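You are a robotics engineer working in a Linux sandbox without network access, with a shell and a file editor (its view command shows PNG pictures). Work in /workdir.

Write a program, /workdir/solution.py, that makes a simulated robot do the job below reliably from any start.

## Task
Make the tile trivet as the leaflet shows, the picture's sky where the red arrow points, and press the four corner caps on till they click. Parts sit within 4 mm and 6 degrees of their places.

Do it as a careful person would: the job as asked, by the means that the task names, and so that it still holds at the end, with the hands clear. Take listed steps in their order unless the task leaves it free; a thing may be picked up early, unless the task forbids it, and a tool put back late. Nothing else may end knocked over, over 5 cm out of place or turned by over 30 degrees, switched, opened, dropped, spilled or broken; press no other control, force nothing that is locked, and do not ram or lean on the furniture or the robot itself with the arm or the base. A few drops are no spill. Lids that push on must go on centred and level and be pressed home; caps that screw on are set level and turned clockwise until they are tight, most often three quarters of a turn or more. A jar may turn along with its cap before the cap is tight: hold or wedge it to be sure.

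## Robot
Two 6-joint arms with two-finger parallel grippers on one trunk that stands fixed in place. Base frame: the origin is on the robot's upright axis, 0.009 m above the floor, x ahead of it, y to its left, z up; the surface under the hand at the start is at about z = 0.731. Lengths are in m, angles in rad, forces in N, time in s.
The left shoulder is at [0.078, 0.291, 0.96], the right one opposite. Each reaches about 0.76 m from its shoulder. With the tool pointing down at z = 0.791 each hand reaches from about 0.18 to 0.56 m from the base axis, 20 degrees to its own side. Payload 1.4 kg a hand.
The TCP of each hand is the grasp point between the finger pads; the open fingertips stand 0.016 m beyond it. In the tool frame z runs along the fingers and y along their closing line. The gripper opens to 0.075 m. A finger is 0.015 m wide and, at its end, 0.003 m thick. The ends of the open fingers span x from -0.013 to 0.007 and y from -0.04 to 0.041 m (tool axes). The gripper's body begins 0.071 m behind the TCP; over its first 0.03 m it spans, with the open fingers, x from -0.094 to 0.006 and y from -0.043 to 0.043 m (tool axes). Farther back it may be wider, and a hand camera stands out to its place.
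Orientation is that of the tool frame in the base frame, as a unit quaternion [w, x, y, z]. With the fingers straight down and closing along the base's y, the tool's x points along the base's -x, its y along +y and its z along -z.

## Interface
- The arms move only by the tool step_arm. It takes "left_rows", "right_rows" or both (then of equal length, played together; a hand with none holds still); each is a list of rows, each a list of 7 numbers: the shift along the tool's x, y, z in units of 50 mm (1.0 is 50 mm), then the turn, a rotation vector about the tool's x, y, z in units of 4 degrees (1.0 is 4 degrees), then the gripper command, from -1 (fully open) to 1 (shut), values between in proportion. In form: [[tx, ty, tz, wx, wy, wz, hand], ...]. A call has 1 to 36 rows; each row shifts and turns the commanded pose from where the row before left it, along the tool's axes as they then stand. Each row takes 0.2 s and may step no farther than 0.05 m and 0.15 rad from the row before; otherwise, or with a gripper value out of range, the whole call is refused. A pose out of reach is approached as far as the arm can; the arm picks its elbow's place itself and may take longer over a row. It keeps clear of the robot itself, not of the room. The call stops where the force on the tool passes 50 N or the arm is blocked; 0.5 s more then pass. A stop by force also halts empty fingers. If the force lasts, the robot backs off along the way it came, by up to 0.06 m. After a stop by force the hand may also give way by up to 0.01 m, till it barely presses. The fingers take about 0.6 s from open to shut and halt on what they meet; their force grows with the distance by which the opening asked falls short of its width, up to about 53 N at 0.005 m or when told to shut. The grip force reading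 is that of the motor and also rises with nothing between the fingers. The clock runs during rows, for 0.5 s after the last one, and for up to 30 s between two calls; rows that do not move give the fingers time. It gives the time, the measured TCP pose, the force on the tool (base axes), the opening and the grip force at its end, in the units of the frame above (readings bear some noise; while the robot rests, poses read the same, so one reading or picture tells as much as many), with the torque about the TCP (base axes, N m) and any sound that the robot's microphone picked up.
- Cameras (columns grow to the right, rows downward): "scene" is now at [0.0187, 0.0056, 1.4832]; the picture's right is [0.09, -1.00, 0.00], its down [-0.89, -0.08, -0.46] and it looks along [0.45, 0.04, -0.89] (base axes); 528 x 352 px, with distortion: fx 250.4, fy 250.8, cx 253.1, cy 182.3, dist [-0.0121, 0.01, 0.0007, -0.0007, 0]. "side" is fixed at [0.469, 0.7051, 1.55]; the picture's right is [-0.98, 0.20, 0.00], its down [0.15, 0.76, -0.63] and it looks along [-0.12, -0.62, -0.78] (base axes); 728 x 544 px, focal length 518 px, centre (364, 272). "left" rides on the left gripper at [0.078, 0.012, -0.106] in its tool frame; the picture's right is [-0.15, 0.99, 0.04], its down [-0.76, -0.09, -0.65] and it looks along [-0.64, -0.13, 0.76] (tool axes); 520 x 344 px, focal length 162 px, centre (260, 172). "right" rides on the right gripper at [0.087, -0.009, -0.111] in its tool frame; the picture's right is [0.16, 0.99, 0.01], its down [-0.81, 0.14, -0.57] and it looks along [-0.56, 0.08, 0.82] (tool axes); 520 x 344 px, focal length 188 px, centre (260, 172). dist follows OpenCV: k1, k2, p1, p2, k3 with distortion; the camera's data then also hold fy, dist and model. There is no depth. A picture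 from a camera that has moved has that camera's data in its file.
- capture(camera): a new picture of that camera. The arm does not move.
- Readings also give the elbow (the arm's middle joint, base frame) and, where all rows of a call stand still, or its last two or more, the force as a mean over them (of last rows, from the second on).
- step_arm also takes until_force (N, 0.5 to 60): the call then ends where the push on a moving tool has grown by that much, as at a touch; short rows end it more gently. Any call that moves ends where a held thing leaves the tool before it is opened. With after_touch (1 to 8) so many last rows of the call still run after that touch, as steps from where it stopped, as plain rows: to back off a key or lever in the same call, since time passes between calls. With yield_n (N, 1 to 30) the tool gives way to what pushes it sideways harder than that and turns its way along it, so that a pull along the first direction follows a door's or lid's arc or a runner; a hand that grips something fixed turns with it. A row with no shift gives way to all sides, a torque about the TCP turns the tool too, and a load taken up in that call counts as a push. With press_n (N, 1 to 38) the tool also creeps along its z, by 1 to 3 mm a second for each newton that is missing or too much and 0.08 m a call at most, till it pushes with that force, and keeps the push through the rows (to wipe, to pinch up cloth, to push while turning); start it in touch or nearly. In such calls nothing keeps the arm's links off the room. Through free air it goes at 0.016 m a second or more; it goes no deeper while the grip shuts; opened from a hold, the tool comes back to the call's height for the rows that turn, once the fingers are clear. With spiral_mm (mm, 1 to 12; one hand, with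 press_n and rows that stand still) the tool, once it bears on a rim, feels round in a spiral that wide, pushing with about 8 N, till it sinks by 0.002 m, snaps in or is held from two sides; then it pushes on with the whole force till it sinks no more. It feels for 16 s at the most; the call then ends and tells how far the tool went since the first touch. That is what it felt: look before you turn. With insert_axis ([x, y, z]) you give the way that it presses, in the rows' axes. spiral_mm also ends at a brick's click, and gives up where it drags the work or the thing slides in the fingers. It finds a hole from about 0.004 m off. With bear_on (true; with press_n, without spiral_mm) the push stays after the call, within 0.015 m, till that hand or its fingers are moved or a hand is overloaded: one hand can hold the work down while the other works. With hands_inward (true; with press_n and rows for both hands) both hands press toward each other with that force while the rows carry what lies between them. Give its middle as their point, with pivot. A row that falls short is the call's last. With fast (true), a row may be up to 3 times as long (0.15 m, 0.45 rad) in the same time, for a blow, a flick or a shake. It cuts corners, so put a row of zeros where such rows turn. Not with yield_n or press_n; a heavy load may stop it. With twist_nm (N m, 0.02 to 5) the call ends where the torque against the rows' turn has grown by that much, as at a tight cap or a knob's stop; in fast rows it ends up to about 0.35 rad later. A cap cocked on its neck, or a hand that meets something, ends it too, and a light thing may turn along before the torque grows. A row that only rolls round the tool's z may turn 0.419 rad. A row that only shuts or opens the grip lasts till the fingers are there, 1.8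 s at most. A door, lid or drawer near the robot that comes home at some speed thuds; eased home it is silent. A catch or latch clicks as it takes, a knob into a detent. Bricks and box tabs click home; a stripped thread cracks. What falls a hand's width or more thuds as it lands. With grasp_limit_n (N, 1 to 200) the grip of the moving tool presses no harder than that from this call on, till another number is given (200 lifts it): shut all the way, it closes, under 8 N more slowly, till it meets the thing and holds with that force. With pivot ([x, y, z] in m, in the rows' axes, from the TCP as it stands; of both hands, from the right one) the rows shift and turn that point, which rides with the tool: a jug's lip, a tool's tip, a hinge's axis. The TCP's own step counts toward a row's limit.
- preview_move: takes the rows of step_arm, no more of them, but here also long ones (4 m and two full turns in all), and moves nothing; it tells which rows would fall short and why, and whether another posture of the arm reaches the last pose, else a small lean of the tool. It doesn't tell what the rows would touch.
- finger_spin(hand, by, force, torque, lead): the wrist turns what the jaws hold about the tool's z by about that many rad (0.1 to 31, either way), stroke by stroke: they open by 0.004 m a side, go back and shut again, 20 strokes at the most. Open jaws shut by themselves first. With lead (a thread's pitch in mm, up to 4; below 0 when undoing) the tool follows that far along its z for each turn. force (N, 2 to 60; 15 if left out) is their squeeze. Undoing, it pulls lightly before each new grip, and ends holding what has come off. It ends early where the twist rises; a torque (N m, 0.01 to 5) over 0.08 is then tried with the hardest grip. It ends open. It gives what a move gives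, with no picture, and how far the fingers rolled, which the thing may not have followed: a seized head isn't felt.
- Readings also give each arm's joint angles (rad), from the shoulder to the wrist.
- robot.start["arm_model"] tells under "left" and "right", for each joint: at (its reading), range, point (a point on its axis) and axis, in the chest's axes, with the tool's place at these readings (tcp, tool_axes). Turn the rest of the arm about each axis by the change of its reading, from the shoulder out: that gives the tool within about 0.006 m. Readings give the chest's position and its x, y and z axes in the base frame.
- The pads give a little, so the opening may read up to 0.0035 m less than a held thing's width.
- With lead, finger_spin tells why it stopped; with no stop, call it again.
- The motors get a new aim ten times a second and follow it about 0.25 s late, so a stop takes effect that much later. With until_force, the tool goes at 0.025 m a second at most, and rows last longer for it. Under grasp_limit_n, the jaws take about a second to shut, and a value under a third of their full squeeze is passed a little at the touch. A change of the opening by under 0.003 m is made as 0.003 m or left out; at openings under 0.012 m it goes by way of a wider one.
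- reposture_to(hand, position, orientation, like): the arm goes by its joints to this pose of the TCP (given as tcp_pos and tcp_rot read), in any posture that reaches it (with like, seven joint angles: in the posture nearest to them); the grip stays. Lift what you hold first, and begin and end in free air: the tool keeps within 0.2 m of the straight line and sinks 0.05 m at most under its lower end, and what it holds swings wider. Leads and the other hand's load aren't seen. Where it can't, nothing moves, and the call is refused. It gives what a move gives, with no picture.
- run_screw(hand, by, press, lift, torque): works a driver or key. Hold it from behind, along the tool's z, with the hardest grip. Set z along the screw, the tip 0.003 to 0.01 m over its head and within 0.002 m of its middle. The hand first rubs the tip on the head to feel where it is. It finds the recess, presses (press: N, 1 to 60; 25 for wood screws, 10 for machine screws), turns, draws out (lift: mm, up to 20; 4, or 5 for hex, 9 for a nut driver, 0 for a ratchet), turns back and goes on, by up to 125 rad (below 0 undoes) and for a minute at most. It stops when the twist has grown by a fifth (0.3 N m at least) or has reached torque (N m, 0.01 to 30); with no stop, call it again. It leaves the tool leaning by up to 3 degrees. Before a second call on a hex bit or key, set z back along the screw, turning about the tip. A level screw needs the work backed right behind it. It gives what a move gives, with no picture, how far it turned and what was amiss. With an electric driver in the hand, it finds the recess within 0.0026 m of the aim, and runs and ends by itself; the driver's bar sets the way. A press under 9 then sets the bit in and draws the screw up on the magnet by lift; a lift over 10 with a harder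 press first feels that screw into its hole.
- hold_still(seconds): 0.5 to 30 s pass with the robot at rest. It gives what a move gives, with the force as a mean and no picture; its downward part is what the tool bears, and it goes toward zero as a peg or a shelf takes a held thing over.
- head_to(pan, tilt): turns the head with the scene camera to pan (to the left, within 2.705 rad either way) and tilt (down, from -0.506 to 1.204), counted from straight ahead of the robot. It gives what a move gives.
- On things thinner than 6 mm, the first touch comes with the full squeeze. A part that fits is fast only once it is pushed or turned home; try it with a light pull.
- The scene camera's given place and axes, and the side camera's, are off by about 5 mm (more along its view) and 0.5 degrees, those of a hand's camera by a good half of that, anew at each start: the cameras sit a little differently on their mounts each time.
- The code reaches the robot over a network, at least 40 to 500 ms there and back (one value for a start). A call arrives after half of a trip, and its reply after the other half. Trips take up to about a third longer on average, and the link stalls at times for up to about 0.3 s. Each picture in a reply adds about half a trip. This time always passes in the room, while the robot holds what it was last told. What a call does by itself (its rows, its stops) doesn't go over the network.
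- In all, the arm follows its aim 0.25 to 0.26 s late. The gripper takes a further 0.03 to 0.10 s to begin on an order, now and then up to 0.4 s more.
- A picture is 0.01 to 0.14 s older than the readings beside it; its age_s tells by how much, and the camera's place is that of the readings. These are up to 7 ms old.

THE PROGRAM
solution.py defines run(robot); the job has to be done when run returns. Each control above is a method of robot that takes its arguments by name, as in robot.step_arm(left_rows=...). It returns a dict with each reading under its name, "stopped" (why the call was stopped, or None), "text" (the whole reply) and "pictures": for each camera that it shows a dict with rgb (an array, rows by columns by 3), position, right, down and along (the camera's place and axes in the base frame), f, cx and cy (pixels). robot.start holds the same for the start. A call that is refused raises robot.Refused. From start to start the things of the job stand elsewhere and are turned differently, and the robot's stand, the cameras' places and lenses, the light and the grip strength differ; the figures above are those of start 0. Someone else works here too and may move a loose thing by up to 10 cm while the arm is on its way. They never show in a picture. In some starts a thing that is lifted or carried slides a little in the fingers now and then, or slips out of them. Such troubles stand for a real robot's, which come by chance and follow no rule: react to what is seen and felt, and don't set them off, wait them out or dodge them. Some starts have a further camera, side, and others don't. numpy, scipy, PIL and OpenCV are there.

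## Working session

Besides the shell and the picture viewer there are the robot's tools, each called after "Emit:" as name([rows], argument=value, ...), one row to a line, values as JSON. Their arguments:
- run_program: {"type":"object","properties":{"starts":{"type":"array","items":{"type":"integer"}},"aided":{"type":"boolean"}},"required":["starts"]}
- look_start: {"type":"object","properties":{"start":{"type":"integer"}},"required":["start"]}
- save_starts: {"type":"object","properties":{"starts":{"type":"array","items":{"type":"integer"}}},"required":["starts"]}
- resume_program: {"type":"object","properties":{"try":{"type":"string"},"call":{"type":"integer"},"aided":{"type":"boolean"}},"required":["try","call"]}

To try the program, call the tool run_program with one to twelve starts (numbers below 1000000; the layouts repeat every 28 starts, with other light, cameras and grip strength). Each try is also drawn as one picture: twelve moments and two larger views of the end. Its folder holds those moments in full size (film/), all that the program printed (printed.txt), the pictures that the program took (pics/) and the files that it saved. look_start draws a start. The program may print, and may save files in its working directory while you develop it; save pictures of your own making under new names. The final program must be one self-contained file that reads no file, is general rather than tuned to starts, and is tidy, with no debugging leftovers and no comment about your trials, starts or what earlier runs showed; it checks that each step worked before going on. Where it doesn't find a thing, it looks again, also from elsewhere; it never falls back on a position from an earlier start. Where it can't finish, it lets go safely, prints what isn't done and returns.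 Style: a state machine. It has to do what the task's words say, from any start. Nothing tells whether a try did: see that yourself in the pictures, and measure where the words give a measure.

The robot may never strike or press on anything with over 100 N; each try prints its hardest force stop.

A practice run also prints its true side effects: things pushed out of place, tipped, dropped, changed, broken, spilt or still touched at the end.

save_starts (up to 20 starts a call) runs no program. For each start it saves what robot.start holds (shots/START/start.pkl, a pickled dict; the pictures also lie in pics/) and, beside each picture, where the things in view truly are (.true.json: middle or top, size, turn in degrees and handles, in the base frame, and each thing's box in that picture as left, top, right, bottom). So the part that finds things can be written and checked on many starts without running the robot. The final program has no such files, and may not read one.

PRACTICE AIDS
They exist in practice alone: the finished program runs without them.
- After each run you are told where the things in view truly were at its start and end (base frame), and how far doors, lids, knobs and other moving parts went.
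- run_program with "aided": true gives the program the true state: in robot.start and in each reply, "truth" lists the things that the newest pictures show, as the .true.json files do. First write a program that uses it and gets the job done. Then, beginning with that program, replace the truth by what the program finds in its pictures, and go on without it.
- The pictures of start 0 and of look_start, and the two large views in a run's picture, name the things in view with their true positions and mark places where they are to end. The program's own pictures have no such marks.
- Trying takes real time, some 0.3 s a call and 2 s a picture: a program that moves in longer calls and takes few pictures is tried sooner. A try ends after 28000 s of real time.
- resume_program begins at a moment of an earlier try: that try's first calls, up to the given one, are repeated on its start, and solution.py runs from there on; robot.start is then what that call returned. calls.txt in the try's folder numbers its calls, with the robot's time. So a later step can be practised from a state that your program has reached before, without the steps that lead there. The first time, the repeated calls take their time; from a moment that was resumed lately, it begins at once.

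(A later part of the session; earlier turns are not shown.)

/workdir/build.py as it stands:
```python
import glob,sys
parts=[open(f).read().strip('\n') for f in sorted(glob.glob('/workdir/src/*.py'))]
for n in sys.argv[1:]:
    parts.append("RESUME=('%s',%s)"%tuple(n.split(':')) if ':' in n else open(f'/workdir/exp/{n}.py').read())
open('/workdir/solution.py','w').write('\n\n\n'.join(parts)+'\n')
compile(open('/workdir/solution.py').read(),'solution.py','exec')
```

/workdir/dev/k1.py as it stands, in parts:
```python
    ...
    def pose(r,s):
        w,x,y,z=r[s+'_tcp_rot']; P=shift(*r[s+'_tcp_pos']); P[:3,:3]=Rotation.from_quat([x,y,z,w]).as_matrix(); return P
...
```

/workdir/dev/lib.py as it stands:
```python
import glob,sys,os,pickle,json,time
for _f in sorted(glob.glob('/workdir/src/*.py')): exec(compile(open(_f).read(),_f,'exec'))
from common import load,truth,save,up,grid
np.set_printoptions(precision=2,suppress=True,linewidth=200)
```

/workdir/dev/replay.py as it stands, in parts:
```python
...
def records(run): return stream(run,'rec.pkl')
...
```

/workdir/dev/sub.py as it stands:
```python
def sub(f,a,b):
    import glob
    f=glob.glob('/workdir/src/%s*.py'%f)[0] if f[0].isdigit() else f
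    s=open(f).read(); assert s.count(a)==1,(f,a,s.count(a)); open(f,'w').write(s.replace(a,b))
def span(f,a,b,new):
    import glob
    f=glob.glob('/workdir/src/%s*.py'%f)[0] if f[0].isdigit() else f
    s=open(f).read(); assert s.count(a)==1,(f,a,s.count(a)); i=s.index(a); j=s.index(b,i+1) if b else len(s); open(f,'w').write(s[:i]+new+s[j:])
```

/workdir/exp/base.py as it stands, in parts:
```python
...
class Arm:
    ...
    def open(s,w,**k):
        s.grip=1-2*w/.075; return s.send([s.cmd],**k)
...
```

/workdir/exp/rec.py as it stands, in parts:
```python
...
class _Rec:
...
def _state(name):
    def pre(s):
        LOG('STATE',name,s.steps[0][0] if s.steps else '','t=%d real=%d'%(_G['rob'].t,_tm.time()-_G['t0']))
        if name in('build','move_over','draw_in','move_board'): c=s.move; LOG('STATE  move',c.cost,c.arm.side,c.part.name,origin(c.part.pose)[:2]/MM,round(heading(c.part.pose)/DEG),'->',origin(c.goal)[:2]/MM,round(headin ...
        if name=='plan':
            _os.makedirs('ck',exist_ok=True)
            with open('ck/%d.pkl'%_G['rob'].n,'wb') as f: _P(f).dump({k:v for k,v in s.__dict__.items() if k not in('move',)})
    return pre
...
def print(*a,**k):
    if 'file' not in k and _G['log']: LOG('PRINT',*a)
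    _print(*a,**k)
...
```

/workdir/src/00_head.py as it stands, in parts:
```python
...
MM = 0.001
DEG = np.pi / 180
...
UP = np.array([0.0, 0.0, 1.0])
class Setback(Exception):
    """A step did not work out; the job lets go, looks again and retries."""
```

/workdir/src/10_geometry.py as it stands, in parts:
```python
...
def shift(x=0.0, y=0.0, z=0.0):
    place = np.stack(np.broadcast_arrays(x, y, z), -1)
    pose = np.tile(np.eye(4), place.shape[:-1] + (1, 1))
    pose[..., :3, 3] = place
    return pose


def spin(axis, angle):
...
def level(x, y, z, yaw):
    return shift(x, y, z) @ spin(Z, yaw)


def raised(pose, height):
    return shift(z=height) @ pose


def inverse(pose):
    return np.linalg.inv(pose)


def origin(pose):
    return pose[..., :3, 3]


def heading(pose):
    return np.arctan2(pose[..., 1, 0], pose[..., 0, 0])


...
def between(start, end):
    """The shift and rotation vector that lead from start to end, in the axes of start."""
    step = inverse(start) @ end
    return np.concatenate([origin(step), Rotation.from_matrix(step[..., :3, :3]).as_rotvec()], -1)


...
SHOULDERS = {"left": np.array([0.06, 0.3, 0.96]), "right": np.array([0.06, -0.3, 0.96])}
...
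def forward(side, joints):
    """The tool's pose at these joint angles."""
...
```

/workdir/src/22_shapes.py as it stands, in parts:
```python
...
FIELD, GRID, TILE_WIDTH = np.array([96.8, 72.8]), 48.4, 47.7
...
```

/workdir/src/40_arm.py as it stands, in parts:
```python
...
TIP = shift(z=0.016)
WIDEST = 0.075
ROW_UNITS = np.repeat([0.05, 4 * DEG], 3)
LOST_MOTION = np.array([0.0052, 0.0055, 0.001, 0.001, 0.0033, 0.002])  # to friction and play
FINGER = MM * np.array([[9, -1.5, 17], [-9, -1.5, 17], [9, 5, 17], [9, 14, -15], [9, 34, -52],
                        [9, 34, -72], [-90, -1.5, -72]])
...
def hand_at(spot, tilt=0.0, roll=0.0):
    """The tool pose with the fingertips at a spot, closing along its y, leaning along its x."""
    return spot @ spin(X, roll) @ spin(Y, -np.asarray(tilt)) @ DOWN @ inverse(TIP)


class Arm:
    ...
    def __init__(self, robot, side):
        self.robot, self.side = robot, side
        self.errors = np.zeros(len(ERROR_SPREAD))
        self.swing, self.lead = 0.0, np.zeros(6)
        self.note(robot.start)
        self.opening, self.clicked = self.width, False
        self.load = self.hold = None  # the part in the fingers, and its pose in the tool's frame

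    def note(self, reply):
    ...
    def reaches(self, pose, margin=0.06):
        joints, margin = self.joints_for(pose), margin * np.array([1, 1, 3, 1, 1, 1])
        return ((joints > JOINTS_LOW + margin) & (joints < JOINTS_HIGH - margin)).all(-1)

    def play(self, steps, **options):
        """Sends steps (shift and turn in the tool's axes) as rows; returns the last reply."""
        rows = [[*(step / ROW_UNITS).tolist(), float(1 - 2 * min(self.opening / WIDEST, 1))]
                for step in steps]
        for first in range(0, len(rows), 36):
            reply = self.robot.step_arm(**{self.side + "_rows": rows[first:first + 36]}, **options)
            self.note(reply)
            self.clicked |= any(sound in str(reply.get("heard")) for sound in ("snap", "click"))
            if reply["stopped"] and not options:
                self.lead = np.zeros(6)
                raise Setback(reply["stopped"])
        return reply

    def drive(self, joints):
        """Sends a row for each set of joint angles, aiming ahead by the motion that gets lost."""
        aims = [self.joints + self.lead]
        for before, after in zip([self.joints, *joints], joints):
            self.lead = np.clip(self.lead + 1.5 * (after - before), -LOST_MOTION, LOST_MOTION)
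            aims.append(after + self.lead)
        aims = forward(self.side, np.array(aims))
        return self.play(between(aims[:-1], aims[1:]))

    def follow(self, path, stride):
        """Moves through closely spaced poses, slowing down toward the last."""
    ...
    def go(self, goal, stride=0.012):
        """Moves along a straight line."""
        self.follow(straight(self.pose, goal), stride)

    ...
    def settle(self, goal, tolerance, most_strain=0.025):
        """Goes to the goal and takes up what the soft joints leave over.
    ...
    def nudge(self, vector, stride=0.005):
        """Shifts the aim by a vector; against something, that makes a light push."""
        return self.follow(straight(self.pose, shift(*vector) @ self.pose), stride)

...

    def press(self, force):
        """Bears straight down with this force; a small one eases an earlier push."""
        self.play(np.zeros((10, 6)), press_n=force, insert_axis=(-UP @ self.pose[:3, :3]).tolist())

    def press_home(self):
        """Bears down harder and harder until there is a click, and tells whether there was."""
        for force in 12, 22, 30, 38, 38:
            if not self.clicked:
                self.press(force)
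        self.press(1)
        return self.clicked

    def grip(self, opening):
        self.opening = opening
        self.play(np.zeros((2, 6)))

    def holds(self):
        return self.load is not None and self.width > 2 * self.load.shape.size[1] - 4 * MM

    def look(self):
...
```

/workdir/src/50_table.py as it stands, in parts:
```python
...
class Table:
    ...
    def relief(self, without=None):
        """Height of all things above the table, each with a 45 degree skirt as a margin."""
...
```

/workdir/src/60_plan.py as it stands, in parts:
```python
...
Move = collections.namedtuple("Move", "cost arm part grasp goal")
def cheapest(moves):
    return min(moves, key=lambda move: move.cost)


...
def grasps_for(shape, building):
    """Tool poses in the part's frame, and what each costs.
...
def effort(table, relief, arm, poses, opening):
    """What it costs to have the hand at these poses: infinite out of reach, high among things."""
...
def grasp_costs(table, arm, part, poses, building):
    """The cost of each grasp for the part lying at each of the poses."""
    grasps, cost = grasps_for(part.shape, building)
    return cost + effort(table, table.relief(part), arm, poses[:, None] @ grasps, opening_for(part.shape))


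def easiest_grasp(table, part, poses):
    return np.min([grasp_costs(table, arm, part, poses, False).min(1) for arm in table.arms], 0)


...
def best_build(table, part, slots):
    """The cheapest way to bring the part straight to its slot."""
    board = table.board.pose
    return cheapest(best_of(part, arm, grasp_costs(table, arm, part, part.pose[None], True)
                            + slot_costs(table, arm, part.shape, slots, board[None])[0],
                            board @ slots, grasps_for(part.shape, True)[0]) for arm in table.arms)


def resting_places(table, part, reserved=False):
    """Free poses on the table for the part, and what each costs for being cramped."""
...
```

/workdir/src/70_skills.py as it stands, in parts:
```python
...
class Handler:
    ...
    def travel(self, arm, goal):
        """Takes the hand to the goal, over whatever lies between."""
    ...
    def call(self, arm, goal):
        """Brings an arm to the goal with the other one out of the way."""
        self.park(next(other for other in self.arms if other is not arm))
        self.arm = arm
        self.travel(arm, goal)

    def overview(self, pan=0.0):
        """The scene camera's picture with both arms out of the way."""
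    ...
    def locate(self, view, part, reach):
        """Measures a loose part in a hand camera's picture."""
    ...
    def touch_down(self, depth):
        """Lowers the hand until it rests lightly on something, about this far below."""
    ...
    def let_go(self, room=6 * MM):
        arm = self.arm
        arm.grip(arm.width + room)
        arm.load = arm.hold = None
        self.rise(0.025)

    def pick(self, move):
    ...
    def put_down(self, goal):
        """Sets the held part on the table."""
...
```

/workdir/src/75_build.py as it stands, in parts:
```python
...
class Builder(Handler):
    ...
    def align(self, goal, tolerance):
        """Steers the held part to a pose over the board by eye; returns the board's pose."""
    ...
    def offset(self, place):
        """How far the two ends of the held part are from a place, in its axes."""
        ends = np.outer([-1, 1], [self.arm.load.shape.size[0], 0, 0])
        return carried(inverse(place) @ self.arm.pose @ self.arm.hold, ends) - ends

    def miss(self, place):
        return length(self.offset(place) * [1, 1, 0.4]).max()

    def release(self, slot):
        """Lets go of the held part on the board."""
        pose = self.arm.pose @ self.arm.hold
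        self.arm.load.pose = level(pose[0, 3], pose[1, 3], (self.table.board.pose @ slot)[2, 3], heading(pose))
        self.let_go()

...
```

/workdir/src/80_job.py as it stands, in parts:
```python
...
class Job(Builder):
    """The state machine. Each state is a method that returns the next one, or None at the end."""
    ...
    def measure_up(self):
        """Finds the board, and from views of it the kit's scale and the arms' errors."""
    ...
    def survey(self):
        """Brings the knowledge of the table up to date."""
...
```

```bash
cd /workdir && ls runs/018_start5 | tr '\n' ' '; cat > dev/end.py <<'EOF'
"""end.py RUN...: offsets of parts from their places by the last truth (aided runs)"""
from rv import *
names='sun cloud balloon birds peak ridge basket house swan boat fir'.split()
for run in sys.argv[1:]:
    last=[r['truth'] for n,name,k,r in records(run) if name=='capture' and k['camera']=='scene' and r.get('truth')][-1]
    tr=last['things'] if isinstance(last,dict) else last
    b=[t for t in tr if 'board' in t['name']][0]; k=(b['size'][0]+b['size'][1])/.436; B=level(*b['centre'],b['yaw']*DEG); o=[]
    for i,n in enumerate(names):
        for t in tr:
            if t['name']==n+' tile':
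                p=origin(inverse(B)@shift(*t['centre']))[:2]/MM-k*GRID*np.array([i%4-1.5,1-i//4]); o.append('%.1f,%.1f'%tuple(p))
    print(run,'k %.3f'%k,b['yaw'],' | '.join(o))
EOF
cd dev; python end.py 017_start0 018_start18 018_start3 018_start13 018_start5; cd ..; ./lg 018_start5 880 1420 'MISPL.*row 3' | cut -c1-80 | tail -16 | tr '\n' ';'; echo; ./lg 018_start3 183 215 'STATE move|go |PRINT|travel' | cut -c1-120 | head -32
```

```text
calls.txt ck film film.png fits.pkl log.txt looks.pkl pics printed.txt rec.pkl solution.py 017_start0 k 0.929 -85.0 -1.8,1.3 | -1.6,1.3 | -2.4,1.5 | -0.1,1.4 | -1.6,2.0 | -1.4,2.1 | -2.2,2.2 | 0.0,2.1 | -1.5,2.8 | -2.3,3.0 | -2.1,2.0
018_start18 k 1.078 -113.0 -0.9,1.1 | -2.0,1.1 | -2.1,1.4 | 0.8,2.0 | -0.9,2.2 | -2.0,2.2 | -2.2,2.5 | 1.2,2.2 | -0.6,2.4 | -1.3,1.5 | -1.8,2.7
018_start3 k 0.954 -64.0 -1.4,0.5 | -2.0,0.5 | -2.5,0.5 | 0.5,1.0 | -1.4,1.1 | -2.0,1.1 | -2.1,2.0 | 0.5,1.6 | -1.4,1.7 | -1.5,2.6 | -2.1,2.6
018_start13 k 0.979 -78.0 -0.5,0.5 | -0.8,0.8 | -1.4,-0.0 | 0.3,-0.2 | -1.3,1.1 | -1.6,1.3 | -2.1,0.5 | 0.7,1.1 | -1.0,1.4 | -1.4,1.6 | -1.7,1.8
018_start5 k 1.083 128.0 -0.7,2.0 | -1.1,2.0 | -2.1,1.1 | 1.1,0.8 | -0.8,2.4 | -1.2,2.3 | -2.2,1.5 | 0.3,1.8 | -0.8,2.8 | -2.0,3.3 | -3.0,2.5
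1116 MISPL tile 1 of row 3 [-1.1 -1.1 -0.2] 0.84;1116 MISPL tile 2 of row 3 [0.8 -0.7 -0.2] 0.88;1116 MISPL tile 3 of row 3 [-0.1 -1.3 -0.2] 0.85;1116 MISPL tile 4 of row 3 [-0.8 -0.1 -0.6] 0.66;1214 MISPL tile 1 of row 3 [-1.5 0 0] 0.84;1214 MISPL tile 2 of row 3 [0.8 -0.2 0.4] 0.88;1214 MISPL tile 3 of row 3 [0.2 -1.8 0.2] 0.85;1214 MISPL tile 4 of row 3 [-0.7 0.2 -0.5] 0.67;1322 MISPL tile 1 of row 3 [-0.8 -0.9 -0.2] 0.84;1322 MISPL tile 2 of row 3 [0 0 3] 0.89;1322 MISPL tile 3 of row 3 [0.2 -1.8 -0.1] 0.85;1322 MISPL tile 4 of row 3 [-0.6 -0.4 -0.5] 0.67;1414 MISPL tile 1 of row 3 [-4 -0.6 -0.1] 0.84;1414 MISPL tile 2 of row 3 [0 0 0] 0.89;1414 MISPL tile 3 of row 3 [0.3 -1.4 0.1] 0.85;1414 MISPL tile 4 of row 3 [-0.7 0 0.1] 0.68;
183 go [1.3 -0.2 10.8] left [0.2 0.1 0.3] [0 0 0]
183 travel left [200 560 976] [1.1 0.3 1.5 1.3 0 0]
185 go [0.8 0.9 1.4] left [0.9 0.4 -0.1] [-0.1 -0.3 0.4]
186 STATE move 2.1 right short rail [603.9 -263.9] -45 -> [442.8 28.5] 26 tilt -15.0
186 travel right [593.1 -253.1 796.5] [0.1 1.2 0.7 1 -0.2 -0.9]
188 go [-2.2 2.2 -2.7] left [-0.9 -1.7 -0.9] [0 0 0.1]
190 go [11.8 -3.9 -27.5] left [0.8 -1.4 0.6] [0.1 0.2 0]
191 PRINT Setback: the hand does not get over the short rail
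193 go [0 0 25] left [2.1 0.4 1] [-0.1 -0.1 0.1]
193 travel right [200 -560 976] [-1.1 0.2 1.6 1.3 0 0]
195 go [-1 2.7 -1.4] left [1.2 -0.3 0.5] [-0.1 -0.1 -0.1]
196 STATE move 2.13 right short rail [604.3 -264.1] -45 -> [442.7 28.4] 26 tilt -15.0
196 travel right [593.5 -253.3 796.9] [0.1 1.2 0.7 1 -0.2 -0.9]
198 go [1.8 -4.7 0.8] left [0.2 0.5 0.8] [-0.1 0.1 -0.3]
200 go [12 -2.4 -26] left [-0.9 -0.5 -2.2] [0 0.4 -0.3]
201 PRINT Setback: the hand does not get over the short rail
203 go [0 0 25] left [-2 -0.1 -5.7] [0.4 0.3 -0.1]
204 go [-2 -0.1 -5.7] left [2.6 0 7.4] [-0.6 -0.6 0.1]
205 go [2.6 0 7.4] left [0.3 0.5 -3.1] [0.1 0.3 -0.1]
205 travel right [200 -560 976] [-1.1 0.2 1.6 1.3 0 0]
207 go [-0.7 1.4 1.1] left [-0.3 0.7 -0.8] [0 -0.1 -0.1]
208 STATE move 2.15 right short rail [604.8 -263.6] -45 -> [442.7 28.4] 26 tilt -15.0
208 travel right [594 -252.8 796.8] [0.1 1.2 0.7 1 -0.2 -0.9]
210 go [1.5 -1.7 -0.1] left [-0.2 -1.4 0.1] [0 -0.2 0.1]
212 go [11.2 -4.3 -27.3] left [0.4 2.2 4.5] [0.1 -0.2 -0.3]
214 go [1.8 4 5.5] left [-0.9 1 -2.5] [0 0.3 -0.3]
```

```bash
cd /workdir && ./lg 018_start13 1084 1101 'nudge|offset|fit' | cut -c1-110 | tail -22;  ./lg 018_start13 1101 1175 'STATE|nudge|MISPL.*row 3' | cut -c1-110 | tail -32
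```

```text
1085 offset [-0.6 1.6 -0.2 -0.6 2 0]
1087 fit tile [-0.1 -0.6 -0.1 0 0.2 0.1] 0.97
1087 fit board [0.5 0.4 -0.4 0.1 -0.2 0] 0.92
1087 offset [-1.8 -0.5 -0.7 -1.8 -0.6 -1]
1087 offset [-1.8 -0.5 -0.7 -1.8 -0.6 -1]
1088 offset [1.9 0 0.8 1.9 -0.2 1]
1090 fit tile [-0.2 -0.4 -0.1 0 0.2 0.1] 0.97
1090 fit board [-0.4 1 -0.8 0.1 -0.2 -0.5] 0.91
1090 offset [0.5 -0.5 0.9 0.5 -0.5 0.7]
1091 nudge [1.6 -8.9 0] -> [-0.4 -4.9 -0.7] [0.1 0.8 -0.2] [-1.3 0.6 -0.2]
1092 nudge [19.7 3.6 0] -> [8.9 2.7 -0.1] [2.7 0.3 0.2] [-2.9 0.2 1.6]
1092 offset [3.8 6.6 3 3.8 6.6 1.9]
1093 nudge [-19.7 -3.6 0] -> [-6.8 -2.3 -0.3] [-2.6 -0.2 -0.3] [0.4 0.3 -0.8]
1094 nudge [0.7 -3.9 0] -> [-0.4 -0.8 0.2] [-0.1 0.4 -0.2] [0.7 2.3 -0.4]
1095 nudge [19.7 3.6 0] -> [7.2 2 0.6] [2.4 0.6 0.1] [-2.9 -0.6 1.6]
1095 offset [4.6 6.4 3.7 4.6 6.6 2]
1096 nudge [-19.7 -3.6 0] -> [-6.6 -1.7 -0.8] [-2.4 -0.5 -0.2] [0.6 1.6 -0.7]
1097 nudge [0.7 -3.9 0] -> [-0.2 -1.2 0.1] [-0.2 0.7 -0.2] [0.1 1.7 -0.7]
1098 nudge [19.7 3.6 0] -> [6.9 1.7 1] [2.9 0.4 0.4] [-2.6 1 1.1]
1098 offset [5.7 6.1 4.1 5.6 6.4 1.9]
1099 nudge [-19.7 -3.6 0] -> [-6 -1.3 -0.6] [-3 0 -0.1] [1.1 1 0.4]
1100 nudge [0.7 -3.9 0] -> [-0.2 -0.9 0.2] [-0.2 0.7 -0.3] [0 3.1 -0.1]
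1117 MISPL tile 1 of row 3 [-0.6 -0.2 0.6] 0.9
1117 MISPL tile 2 of row 3 [0.9 0 -0.3] 0.93
1117 MISPL tile 3 of row 3 [0.5 0 -0.6] 0.92
1117 STATE survey tile 4 of row 3 t=1549 real=1376
1120 STATE plan tile 4 of row 3 t=1555 real=1381
1120 STATE build tile 4 of row 3 t=1555 real=1381
1120 STATE move 0.06 right tile 4 of row 3 [321.1 -237.6] -90 -> [435.8 -268.1] -79 tilt -0.0
1140 nudge [1.6 -8.9 0] -> [-1.2 -6.2 -0.9] [0 0.8 -0.5] [-0.1 2.4 -0.4]
1141 nudge [19.7 3.6 0] -> [8.8 2.6 0.4] [2.5 0.4 0] [-2.6 -0.7 0]
1142 nudge [-19.7 -3.6 0] -> [-6.8 -2 -0.1] [-2.6 -0.8 0.1] [1 1.2 -2]
1143 nudge [0.7 -3.9 0] -> [-0.8 -0.8 -0.2] [0 0.5 -0.2] [0.3 2.7 -0.2]
1144 nudge [19.7 3.6 0] -> [7.8 1.5 0.2] [2.7 0.7 0.1] [-5.7 0.5 3.4]
1145 nudge [-19.7 -3.6 0] -> [-5.6 -1 -0.8] [-2.8 -0.5 -0.1] [0.7 2.3 0.4]
1146 nudge [0.7 -3.9 0] -> [-1.3 -1 0.1] [0 0.5 -0.2] [-0.2 2.7 -0.4]
1147 nudge [19.7 3.6 0] -> [13.3 2 0.1] [1 0.5 0.2] [-0.9 2 0.6]
1148 nudge [21.1 3.9 0] -> [23.5 4.3 -0.1] [-0.2 -0.1 0] [-0.5 1 -0.6]
1149 nudge [0 0 -3] -> [0.4 0 -0.3] [0 0 0] [-2.4 2 2.1]
1150 nudge [0 0 -2] -> [0 0 -0.1] [0 0 0] [-1.4 2.5 3.6]
1158 nudge [30.6 5.7 0] -> [26 5.6 -0.6] [0.6 0.1 -0.2] [-0.7 0.3 0]
1159 nudge [-10.8 -2 0] -> [-6.1 -3 1.2] [-0.5 0 0.6] [0.3 -0.6 0.2]
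1161 MISPL tile 4 of row 3 [0 -0.3 -0.5] 0.76
1161 STATE survey long rail t=1604 real=1453
1164 STATE plan long rail t=1608 real=1456
1164 STATE inspect long rail t=1608 real=1456
1169 MISPL tile 1 of row 3 [-0.7 0 0.4] 0.9
1169 MISPL tile 2 of row 3 [1 0 0] 0.93
1169 MISPL tile 3 of row 3 [0.5 -0.1 -0.3] 0.91
1169 MISPL tile 4 of row 3 [0.1 -0.1 0.1] 0.81
1169 STATE survey long rail t=1615 real=1462
1172 STATE plan long rail t=1622 real=1467
1172 STATE build long rail t=1622 real=1467
1172 STATE move 0.22 right long rail [300.3 -522.2] 60 -> [387.7 -205.2] -79 tilt -0.0
```

```bash
cd /workdir && cat dev/sub.py && cat > /tmp/ed.py <<'EOF'
import sys; sys.path.insert(0,'/workdir/dev')
from sub import *
sub('40','''FINGER = MM''','''STIFFNESS = np.array([70, 70, 70, 10, 10, 10])  # of the joints, in N m per rad
FINGER = MM''')
sub('40','self.swing, self.lead = 0.0, np.zeros(6)','self.swing, self.lead, self.windup = 0.0, np.zeros(6), np.zeros(6)')
span('40','    def play(','    def drive(','''    def play(self, steps):
        """Sends steps (shift and turn in the tool's axes) as rows; returns the last reply."""
        rows = [[*(step / ROW_UNITS).tolist(), float(1 - 2 * min(self.opening / WIDEST, 1))]
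                for step in steps]
        for first in range(0, len(rows), 36):
            reply = self.robot.step_arm(**{self.side + "_rows": rows[first:first + 36]})
            self.note(reply)
            self.clicked |= any(sound in str(reply.get("heard")) for sound in ("snap", "click"))
            if reply["stopped"]:
                self.lead = self.windup = np.zeros(6)
                raise Setback(reply["stopped"])
        return reply

''')
span('40','    def press(self','    def grip(','''    def press(self, force):
        """Winds the joints up so that the resting fingertips bear straight down with this force."""
        tips = origin(forward(self.side, self.joints + 1e-4 * np.eye(7, 6)) @ TIP)
        windup = force * (tips[6, 2] - tips[:6, 2]) / 1e-4 / STIFFNESS
        rows = int(np.abs(windup - self.windup).sum() / 0.04) + 3
        aims = forward(self.side, self.joints + np.linspace(self.windup, windup, rows))
        self.windup = windup
        self.play(np.r_[between(aims[:-1], aims[1:]), np.zeros((1, 6))])

    def press_home(self):
        """Bears down harder and harder until there is a click, and tells whether there was."""
        for force in range(10, 46, 5):
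            if not self.clicked:
                self.press(force)
        self.press(0)
        return self.clicked

''')
EOF
python /tmp/ed.py && cat > exp/e8.py <<'EOF'
def run(robot):
    _G['log']=open('log.txt','w'); _G['t0']=_tm.time(); _G['rob']=rob=_Rec(robot,0)
    job=Job(rob); job.measure_up(); job.survey(); _state('plan')(job); T=job.table; rng=np.random.default_rng(1)
    caps=[p for p in T.parts if p.name=='cap' and p.pose is not None]; S=[s for n,s in job.steps if n=='cap']
    def shots(arm,spot,tag):
        for yaw,tilt,h in (0,0,.02),(60,0,.02),(-60,0,.02),(100,-20,.02),(-100,-20,.02),(0,25,.02),(0,0,.047):
            d=origin(spot)-SHOULDERS[arm.side]; P=hand_at(level(spot[0,3],spot[1,3],T.height+h,np.arctan2(d[1],d[0])+yaw*DEG),tilt*DEG)
            if arm.reaches(P):
                arm.opening=.035; job.travel(arm,P); arm.look(); LOG('SHOT',tag,*(origin(spot)/MM),heading(spot)/DEG)
        job.overview(); LOG('SCENE',tag,*(origin(spot)/MM),heading(spot)/DEG)
    try:
      for slots in S[0],S[2]:
        m=cheapest([best_build(T,p,slots) for p in caps]); arm=m.arm
        if m.cost>15: continue
        caps.remove(m.part); slot=inverse(T.board.pose)@m.goal; LOG('CAPMOVE',arm.side,origin(m.goal)/MM,np.arcsin(m.grasp[2,0])/DEG)
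        job.pick(m); job.travel(arm,raised(m.goal@inverse(arm.hold),.036)); arm.clicked=False
        for i in range(16):
            if i%4==0: place=job.align(raised(slot,.012),1.5*MM)@slot
            o=rng.uniform(-3,3,2)*MM*(i<13); aim=place@shift(*o)
            for _ in range(4):
                if job.miss(raised(aim,.012))>.9*MM: arm.go(raised(aim,.012)@inverse(arm.hold))
            a=job.offset(place).mean(0); arm.go(raised(aim,2*MM)@inverse(arm.hold),.004); b=job.offset(place).mean(0)
            arm.press(4); c=job.offset(place).mean(0); arm.press(0); d=job.offset(place).mean(0)
            LOG('PECK',o/MM,a/MM,b/MM,c/MM,d/MM,arm.clicked)
            if arm.clicked or (i>=13 and c[2]<3*MM): break
            arm.nudge(UP*.012)
        arm.press_home(); job.release(slot); m.part.slot=slot; job.survey()
      # tumble one
      p=min(caps,key=lambda p:easiest_grasp(T,p,p.pose[None])[0])
      places,cr=resting_places(T,p); best=[]
      for arm in T.arms:
        g,c=grasps_for(p.shape,False); c0=grasp_costs(T,arm,p,p.pose[None],False)[0]
        e=sum(effort(T,T.relief(p),arm,places@hand_at(shift(z=.007),t*DEG),.03) for t in (44,0,-44))+cr
        best.append((e.min()+c0.min(),arm,places[e.argmin()],g[c0.argmin()]))
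      e,arm,spot,g=min(best,key=lambda b:b[0]); LOG('TUMBLE',e,arm.side,origin(spot)/MM)
      job.pick(Move(0,arm,p,g,None)); job.put_down(spot@spin(Z,-np.arctan2(-g[0,1],g[1,1]))); job.locate(arm.look(),p,.01)
      spot=level(*origin(p.pose),heading(spot)); shots(arm,spot,'up')
      for tag,h0,h1 in ('side',5.75,8),('down',8,5.75),('side2',5.75,8),('up2',8,5.75):
        H=lambda t,h:spot@shift(z=h*T.unit)@spin(Y,-t*DEG)@hand_at(shift(z=1*MM))
        arm.opening=.03; job.call(arm,raised(H(44,h0),.02)); arm.settle(raised(H(44,h0),.013),1.5*MM); arm.settle(H(44,h0),1.2*MM); arm.grip(0); arm.go(raised(arm.pose,.02)); arm.look(); LOG('HELD',tag)
        arm.follow(np.array([raised(H(t,h1),.02) for t in np.linspace(44,-44,30)]),.02); arm.look(); arm.settle(raised(H(-44,h1),3*MM),1.5*MM); job.touch_down(2*MM); job.let_go(.012); arm.look()
        shots(arm,spot,tag)
    except (Setback,robot.Refused) as e: print(e)
EOF
python build.py rec e8
```

```text
def sub(f,a,b):
    import glob
    f=glob.glob('/workdir/src/%s*.py'%f)[0] if f[0].isdigit() else f
    s=open(f).read(); assert s.count(a)==1,(f,a,s.count(a)); open(f,'w').write(s.replace(a,b))
def span(f,a,b,new):
    import glob
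    f=glob.glob('/workdir/src/%s*.py'%f)[0] if f[0].isdigit() else f
    s=open(f).read(); assert s.count(a)==1,(f,a,s.count(a)); i=s.index(a); j=s.index(b,i+1) if b else len(s); open(f,'w').write(s[:i]+new+s[j:])
```

Emit:
run_program(starts=[7,25], aided=true)

```text
start 7: the program ran to its end; ended at 782 s after 545 calls; force stops 0; side effects: tv cap1 is still touched; picture: runs/021_start7/film.png
truly, at the start (base frame, m): trivet board middle [0.452, -0.037, 0.76], turned -104.0 degrees; short rail middle [0.434, 0.353, 0.749], turned -24.0 degrees; long rail middle [0.256, -0.089, 0.749], turned -93.0 degrees; short rail middle [0.332, -0.246, 0.749], turned -109.0 degrees; long rail middle [0.3, 0.024, 0.749], turned -94.0 degrees; sun tile middle [0.453, -0.223, 0.747], turned 105.0 degrees; cloud tile middle [0.528, -0.214, 0.747], turned -160.0 degrees; balloon tile middle [0.565, 0.329, 0.747], turned -69.0 degrees; birds tile middle [0.396, -0.349, 0.747], turned 21.0 degrees; peak tile middle [0.421, 0.154, 0.747], turned -26.0 degrees; ridge tile middle [0.295, -0.467, 0.747], turned -53.0 degrees; basket tile middle [0.459, -0.307, 0.747], turned -8.0 degrees; house tile middle [0.318, 0.221, 0.747], turned -60.0 degrees; swan tile middle [0.577, 0.14, 0.747], turned 137.0 degrees; boat tile middle [0.467, -0.461, 0.747], turned 158.0 degrees; fir tile middle [0.659, 0.337, 0.747], turned -75.0 degrees
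truly, at the end (base frame, m): trivet board middle [0.451, -0.037, 0.76], turned -104.0 degrees; short rail middle [0.434, 0.353, 0.749], turned -24.0 degrees; long rail middle [0.256, -0.089, 0.749], turned -93.0 degrees; short rail middle [0.332, -0.246, 0.749], turned -109.0 degrees; long rail middle [0.3, 0.024, 0.749], turned -94.0 degrees; sun tile middle [0.453, -0.223, 0.747], turned 105.0 degrees; cloud tile middle [0.528, -0.214, 0.747], turned -160.0 degrees; balloon tile middle [0.565, 0.329, 0.747], turned -69.0 degrees; birds tile middle [0.396, -0.349, 0.747], turned 21.0 degrees; peak tile middle [0.421, 0.154, 0.747], turned -26.0 degrees; ridge tile middle [0.295, -0.467, 0.747], turned -53.0 degrees; basket tile middle [0.459, -0.307, 0.747], turned -8.0 degrees; house tile middle [0.318, 0.221, 0.747], turned -60.0 degrees; swan tile middle [0.577, 0.14, 0.747], turned 137.0 degrees; boat tile middle [0.467, -0.461, 0.747], turned 158.0 degrees; fir tile middle [0.659, 0.337, 0.747], turned -75.0 degrees
something is in the hand's way

start 25: the program ran to its end; ended at 536 s after 438 calls; force stops 0; side effects: tv cap3 is still touched; picture: runs/021_start25/film.png
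truly, at the start (base frame, m): trivet board middle [0.434, 0.04, 0.758], turned 96.0 degrees; short rail middle [0.312, -0.022, 0.747], turned -87.0 degrees; long rail middle [0.252, 0.095, 0.747], turned -83.0 degrees; short rail middle [0.314, 0.259, 0.747], turned -96.0 degrees; long rail middle [0.399, -0.292, 0.747], turned -84.0 degrees; sun tile middle [0.474, -0.297, 0.745], turned 159.0 degrees; cloud tile middle [0.404, 0.219, 0.745], turned -109.0 degrees; balloon tile middle [0.342, -0.374, 0.745], turned 176.0 degrees; birds tile middle [0.56, -0.456, 0.745], turned -4.0 degrees; peak tile middle [0.612, -0.347, 0.745], turned -58.0 degrees; ridge tile middle [0.588, -0.066, 0.745], turned 88.0 degrees; basket tile middle [0.439, 0.428, 0.745], turned -27.0 degrees; house tile middle [0.38, 0.317, 0.745], turned 166.0 degrees; swan tile middle [0.576, 0.029, 0.745], turned -165.0 degrees; boat tile middle [0.244, 0.264, 0.745], turned 47.0 degrees; fir tile middle [0.545, 0.447, 0.745], turned -13.0 degrees
truly, at the end (base frame, m): trivet board middle [0.433, 0.041, 0.758], turned 95.0 degrees; short rail middle [0.312, -0.022, 0.747], turned -87.0 degrees; long rail middle [0.252, 0.095, 0.747], turned -83.0 degrees; short rail middle [0.314, 0.259, 0.747], turned -96.0 degrees; long rail middle [0.399, -0.292, 0.747], turned -84.0 degrees; sun tile middle [0.474, -0.297, 0.745], turned 159.0 degrees; cloud tile middle [0.404, 0.219, 0.745], turned -109.0 degrees; balloon tile middle [0.342, -0.374, 0.745], turned 176.0 degrees; birds tile middle [0.56, -0.456, 0.745], turned -4.0 degrees; peak tile middle [0.612, -0.347, 0.745], turned -58.0 degrees; ridge tile middle [0.588, -0.066, 0.745], turned 88.0 degrees; basket tile middle [0.439, 0.428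, 0.745], turned -27.0 degrees; house tile middle [0.38, 0.317, 0.745], turned 166.0 degrees; swan tile middle [0.576, 0.029, 0.745], turned -165.0 degrees; boat tile middle [0.244, 0.264, 0.745], turned 47.0 degrees; fir tile middle [0.545, 0.447, 0.745], turned -13.0 degrees
something is in the hand's way
```

```bash
cd /workdir && for s in 7 25; do ./lg 021_start$s 0 9999 'CAPMOVE|PECK|press [1-4][05]|!!|TUMBLE|PRINT' | cut -c1-130; done
```

```text
89 CAPMOVE left [549.2 47.5 771] -20.0
110 PECK [0.1 2.7] [0.5 1.9 10.8] [0.2 3.1 8] [0.2 2.8 7] [0.3 4.3 8.2] False
118 PECK [-2.1 2.7] [-0.3 4.4 15] [-0.2 2.5 7.6] [0 1.4 5.7] [-0.3 2.5 7.3] False
126 PECK [-1.1 -0.5] [0 -2 9] [-1.5 -1.7 5.9] [-2.7 -2.9 -0.6] [-1.8 -1.7 1.9] False
134 PECK [2 -0.5] [4.5 0.9 14.6] [2.1 -1.1 6.9] [2.5 -1.9 5.1] [1.8 -0.8 7] False
150 PECK [0.3 -2.8] [-0.2 -2.5 12.8] [0.7 -1.8 4.7] [0.6 -2.7 0.2] [0.4 -2.5 1.8] False
158 PECK [1.5 0.2] [2.3 -0.3 12.9] [1.9 1.9 7.8] [1.9 1.1 6.4] [1.8 2.1 7.8] False
166 PECK [-1 1.7] [0.2 2.2 13.2] [-1.7 4.5 8.6] [-1.9 3.6 6.6] [-1.6 4.8 8.8] False
174 PECK [-1.2 -0.3] [-2.7 -0.1 13.2] [-2.1 2.1 8.2] [-2.4 1.5 6.5] [-1.8 1.9 7.7] False
185 PECK [-2.2 -0.6] [-2.9 -0.4 13.3] [-2.2 -0.5 7.4] [-1.7 -0.9 5.9] [-1.7 -0.4 7.3] False
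190 PECK [-1.8 -1.4] [-1.2 -0.9 12] [-0.8 -1.6 2.8] [-0.9 -2.8 0.1] [-1 -2.1 2] False
198 PECK [1.5 -1.3] [0.8 -1.6 10.5] [0.5 -0.7 8] [0.7 -1.6 6.1] [0.4 -0.7 7.8] False
206 PECK [-0.1 2.9] [0.3 4.9 16.2] [-0.1 4.1 8.1] [0.3 3.6 6.3] [0.1 3.7 7.8] False
212 PECK [2.8 1.3] [2.7 1.5 12.4] [4.8 3.5 7.7] [4.9 2.6 5.8] [5.1 3 7.4] False
219 PECK [0 0] [-0.1 -0.1 12.2] [0.8 2.4 7.3] [1.5 1.5 5.5] [1.7 1.6 7.1] False
224 PECK [0 0] [0.4 0.3 13.1] [0.3 -1.6 5.5] [0 -2.9 -0.8] [0.1 -2.1 1.4] False
225 press 10 [-1.2 0.2 -4.9] [0.1 0.6 -0.1] [1.2 -1 13.1] 14.0 False
226 !! None ['heard: snap']
226 press 15 [-1.3 0.7 -2.7] [0 0.5 0.1] [-1.3 -0.8 14.4] 14.0 True
232 CAPMOVE right [342.1 -116.4 771] -0.0
254 PECK [0.1 -2.3] [-0.1 -2.2 11.3] [-0.9 -0.5 6] [1 -0.3 0] [0 -0.5 0.8] False
262 PECK [0.7 1.7] [0.5 1.3 11.7] [-0.1 3.7 6.7] [0.1 3.4 6] [-0.5 3.7 6.6] False
268 PECK [0.7 2.5] [0.8 2.5 11.6] [1.9 1.4 6.5] [2.4 1.1 6.1] [1.5 1.1 6.6] False
274 PECK [-2.8 0.2] [-2.8 1 11.2] [-5.2 1 6.6] [-4.6 1.3 5.9] [-5.6 1 6.6] False
284 PECK [-0.2 -2.6] [-1 -2.7 11.9] [-0.4 -3.4 6.3] [0.2 -3.4 5.6] [-0.6 -3.5 6.4] False
289 PECK [0.8 2.1] [1.5 2.5 11.9] [-0.1 3.5 6.5] [0.5 3.7 5.8] [-0.5 2.9 6.5] False
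295 PECK [0.6 -1.4] [0.5 -1.3 12.5] [0.8 -0.8 4.6] [1.4 -1.4 -0.2] [0.6 -1.7 0.3] False
300 PECK [2 0.1] [2.2 0.8 13.2] [2 0.8 6.4] [2.9 0 -0.5] [2.7 -0.7 0.5] False
307 PECK [0.1 1.5] [-0.2 1.8 12.6] [-1.1 1.9 6.4] [-0.7 1.9 5.9] [-2.2 1.7 6.2] False
313 PECK [-2.1 1.9] [-2.6 2 11.5] [-3.6 2.8 6.2] [-2.9 2.7 5.7] [-3.9 2.3 6.1] False
320 PECK [1.1 1.7] [1.5 1.1 11.3] [0.6 0.2 1.9] [1.5 0.2 -0.5] [0.9 -0.3 0.2] False
327 PECK [-1.9 1.8] [-1.6 1.9 11.7] [-2.8 3.1 6.2] [-2.5 3.2 5.8] [-3.3 3 6.4] False
336 PECK [-1.9 -2.5] [-1.9 -2.1 11.5] [-2.3 -3 6.5] [-1.9 -3 5.8] [-3.8 -2.4 6.4] False
343 PECK [0 0] [-0.8 -0.1 11.5] [0.2 -0.6 2.1] [1.4 -0.6 0] [0.5 -0.8 0.7] False
344 press 10 [-0.2 -1.2 -1.7] [0.3 -0.3 0] [0.5 -0.5 11.5] 14.3 False
345 !! None ['heard: snap']
345 press 15 [-0.3 -0.4 -1.5] [0.1 -0.1 0] [-0.7 -0.4 13.6] 14.3 True
351 TUMBLE 0.0 left [440 400 743.7]
545 PRINT something is in the hand's way
89 CAPMOVE left [356.7 -75.4 772.4] -0.0
115 PECK [0.1 2.7] [-0.1 2.5 12.7] [-1.4 0.6 7.4] [-0.6 3 -0.6] [-0.7 2.4 0.6] False
121 PECK [-2.1 2.7] [-2.7 2.8 13.1] [-1.7 2.3 4.6] [-0.7 3.2 -1] [-0.8 2.4 0.1] False
129 PECK [-1.1 -0.5] [-1.3 1.2 10.9] [-1.4 -1.3 6.3] [-1.3 -0.7 5.7] [-1.3 -1.8 6.5] False
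136 PECK [2 -0.5] [2.5 -0.3 12.4] [2 -1.7 6.2] [1.8 -0.2 5.3] [1.3 -1.1 6.5] False
148 PECK [0.3 -2.8] [-1.8 0.3 11.8] [-0.5 -3.1 6.3] [-0.5 -2.4 5.6] [-1.2 -4.1 6.4] False
156 PECK [1.5 0.2] [1.7 -0.5 12.5] [0.3 0 5.5] [0.6 2.1 -0.9] [0.5 1.1 0.3] False
164 PECK [-1 1.7] [-0.3 3.4 10] [-0.7 0.4 5.7] [0.8 2.3 -0.8] [0.5 1.1 0.5] False
172 PECK [-1.2 -0.3] [-1.3 -0.2 11.5] [-2.8 -0.9 6.5] [-2.8 0 5.6] [-2.9 -0.8 6.5] False
185 PECK [-2.2 -0.6] [-1 -0.3 10.5] [-1.3 -1.6 5.9] [-1.2 -0.7 5.3] [-1.5 -1.6 6.1] False
193 PECK [-1.8 -1.4] [-1.1 -0.7 11.7] [-2.9 -2.6 5.9] [-2.9 -2.2 5.2] [-3.1 -4 6] False
199 PECK [1.5 -1.3] [1.8 -1.5 13.1] [-0.1 -2.8 6.1] [0.3 -2.2 5.2] [0.4 -3.1 6] False
207 PECK [-0.1 2.9] [2.3 1.7 11.6] [-0.9 1.7 4.1] [-0.6 2.8 -1.2] [-0.8 1.9 0.3] False
216 PECK [2.8 1.3] [2.9 0.6 11.8] [1.7 1.1 6.3] [1.8 1.8 5.4] [2.1 0.8 6.5] False
224 PECK [0 0] [0.2 -0.7 12] [-1.2 -0.6 6.1] [-1.4 0.4 5.7] [-1.3 -0.4 6.4] False
229 PECK [0 0] [-0.7 -0.1 13.2] [-1 -0.9 6] [-1.3 0.1 5.1] [-1 -1.2 6.5] False
235 PECK [0 0] [0 0.1 13] [0.1 0.3 3.3] [0.2 1.5 -1.5] [-0.1 -0.1 0.6] False
236 !! None ['heard: snap']
236 press 10 [-2 0.4 -3.8] [0.3 -0.7 0] [-0.7 -1.4 10.2] 15.0 True
243 CAPMOVE left [501.5 154 772.4] -0.0
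267 PECK [0.7 1.7] [1.4 3.4 11.9] [0.9 2.4 7.3] [0.4 3.1 7] [0.5 3.1 7.2] False
275 PECK [0.7 2.5] [3.1 2 9.6] [0.3 2.3 7.7] [0.6 2.1 6.8] [0.4 2.7 7.8] False
281 PECK [-2.8 0.2] [-3.3 0.5 12.7] [-3.3 0.4 7.5] [-3.2 0.3 6.6] [-3.3 0.8 7.6] False
289 PECK [-0.2 -2.6] [0.9 -2.7 13.6] [-2.8 -3.4 7.5] [-2.7 -2.8 6.8] [-3.2 -2.1 7.6] False
300 PECK [0.8 2.1] [1.2 2.2 12.7] [1.5 1.8 7.5] [1.8 1.5 6.7] [1.3 1.7 7.4] False
308 PECK [0.6 -1.4] [1.2 -0.7 11.9] [-1.4 -2.2 7.6] [-1.2 -2.4 6.8] [-1.1 -1.8 7.3] False
314 PECK [2 0.1] [1.9 0 13.8] [1.6 0.9 7.4] [1.9 0.4 6.6] [1.5 0.8 7.4] False
322 PECK [0.1 1.5] [-1.1 2 11.9] [0.5 0.2 3] [0.6 -0.3 0.2] [0.4 0 1.2] False
333 PECK [-2.1 1.9] [-2.6 0.3 13.3] [-2.6 1.3 8] [-2.2 1.2 7.2] [-2.6 1.6 8.1] False
341 PECK [1.1 1.7] [2.4 1.5 10.3] [0.3 1.3 8.1] [0.4 1.2 7.1] [0.4 1.3 7.9] False
346 PECK [-1.9 1.8] [-1.5 2.3 12.8] [-3.2 2.4 7.7] [-3.1 2.7 7.1] [-3.7 2.9 8.3] False
354 PECK [-1.9 -2.5] [-2.4 -2.2 14.2] [-2.3 -2.3 8.1] [-2 -1.9 7.1] [-2.5 -1.9 8] False
365 PECK [2.1 2.2] [2.3 2.7 11.2] [1.2 1.9 7.3] [1.6 1.7 6.7] [1.1 1.9 7.5] False
371 PECK [0 0] [0.4 0.3 10.6] [0.7 -0.7 3] [1.1 -0.8 0.3] [0.6 -0.7 1.3] False
372 !! None ['heard: snap']
372 press 10 [0 0.7 -3.2] [0 -0.2 0] [-0.7 -0.5 11.8] 14.8 True
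378 TUMBLE 0.0 right [340 -460 744.4]
438 PRINT something is in the hand's way
```

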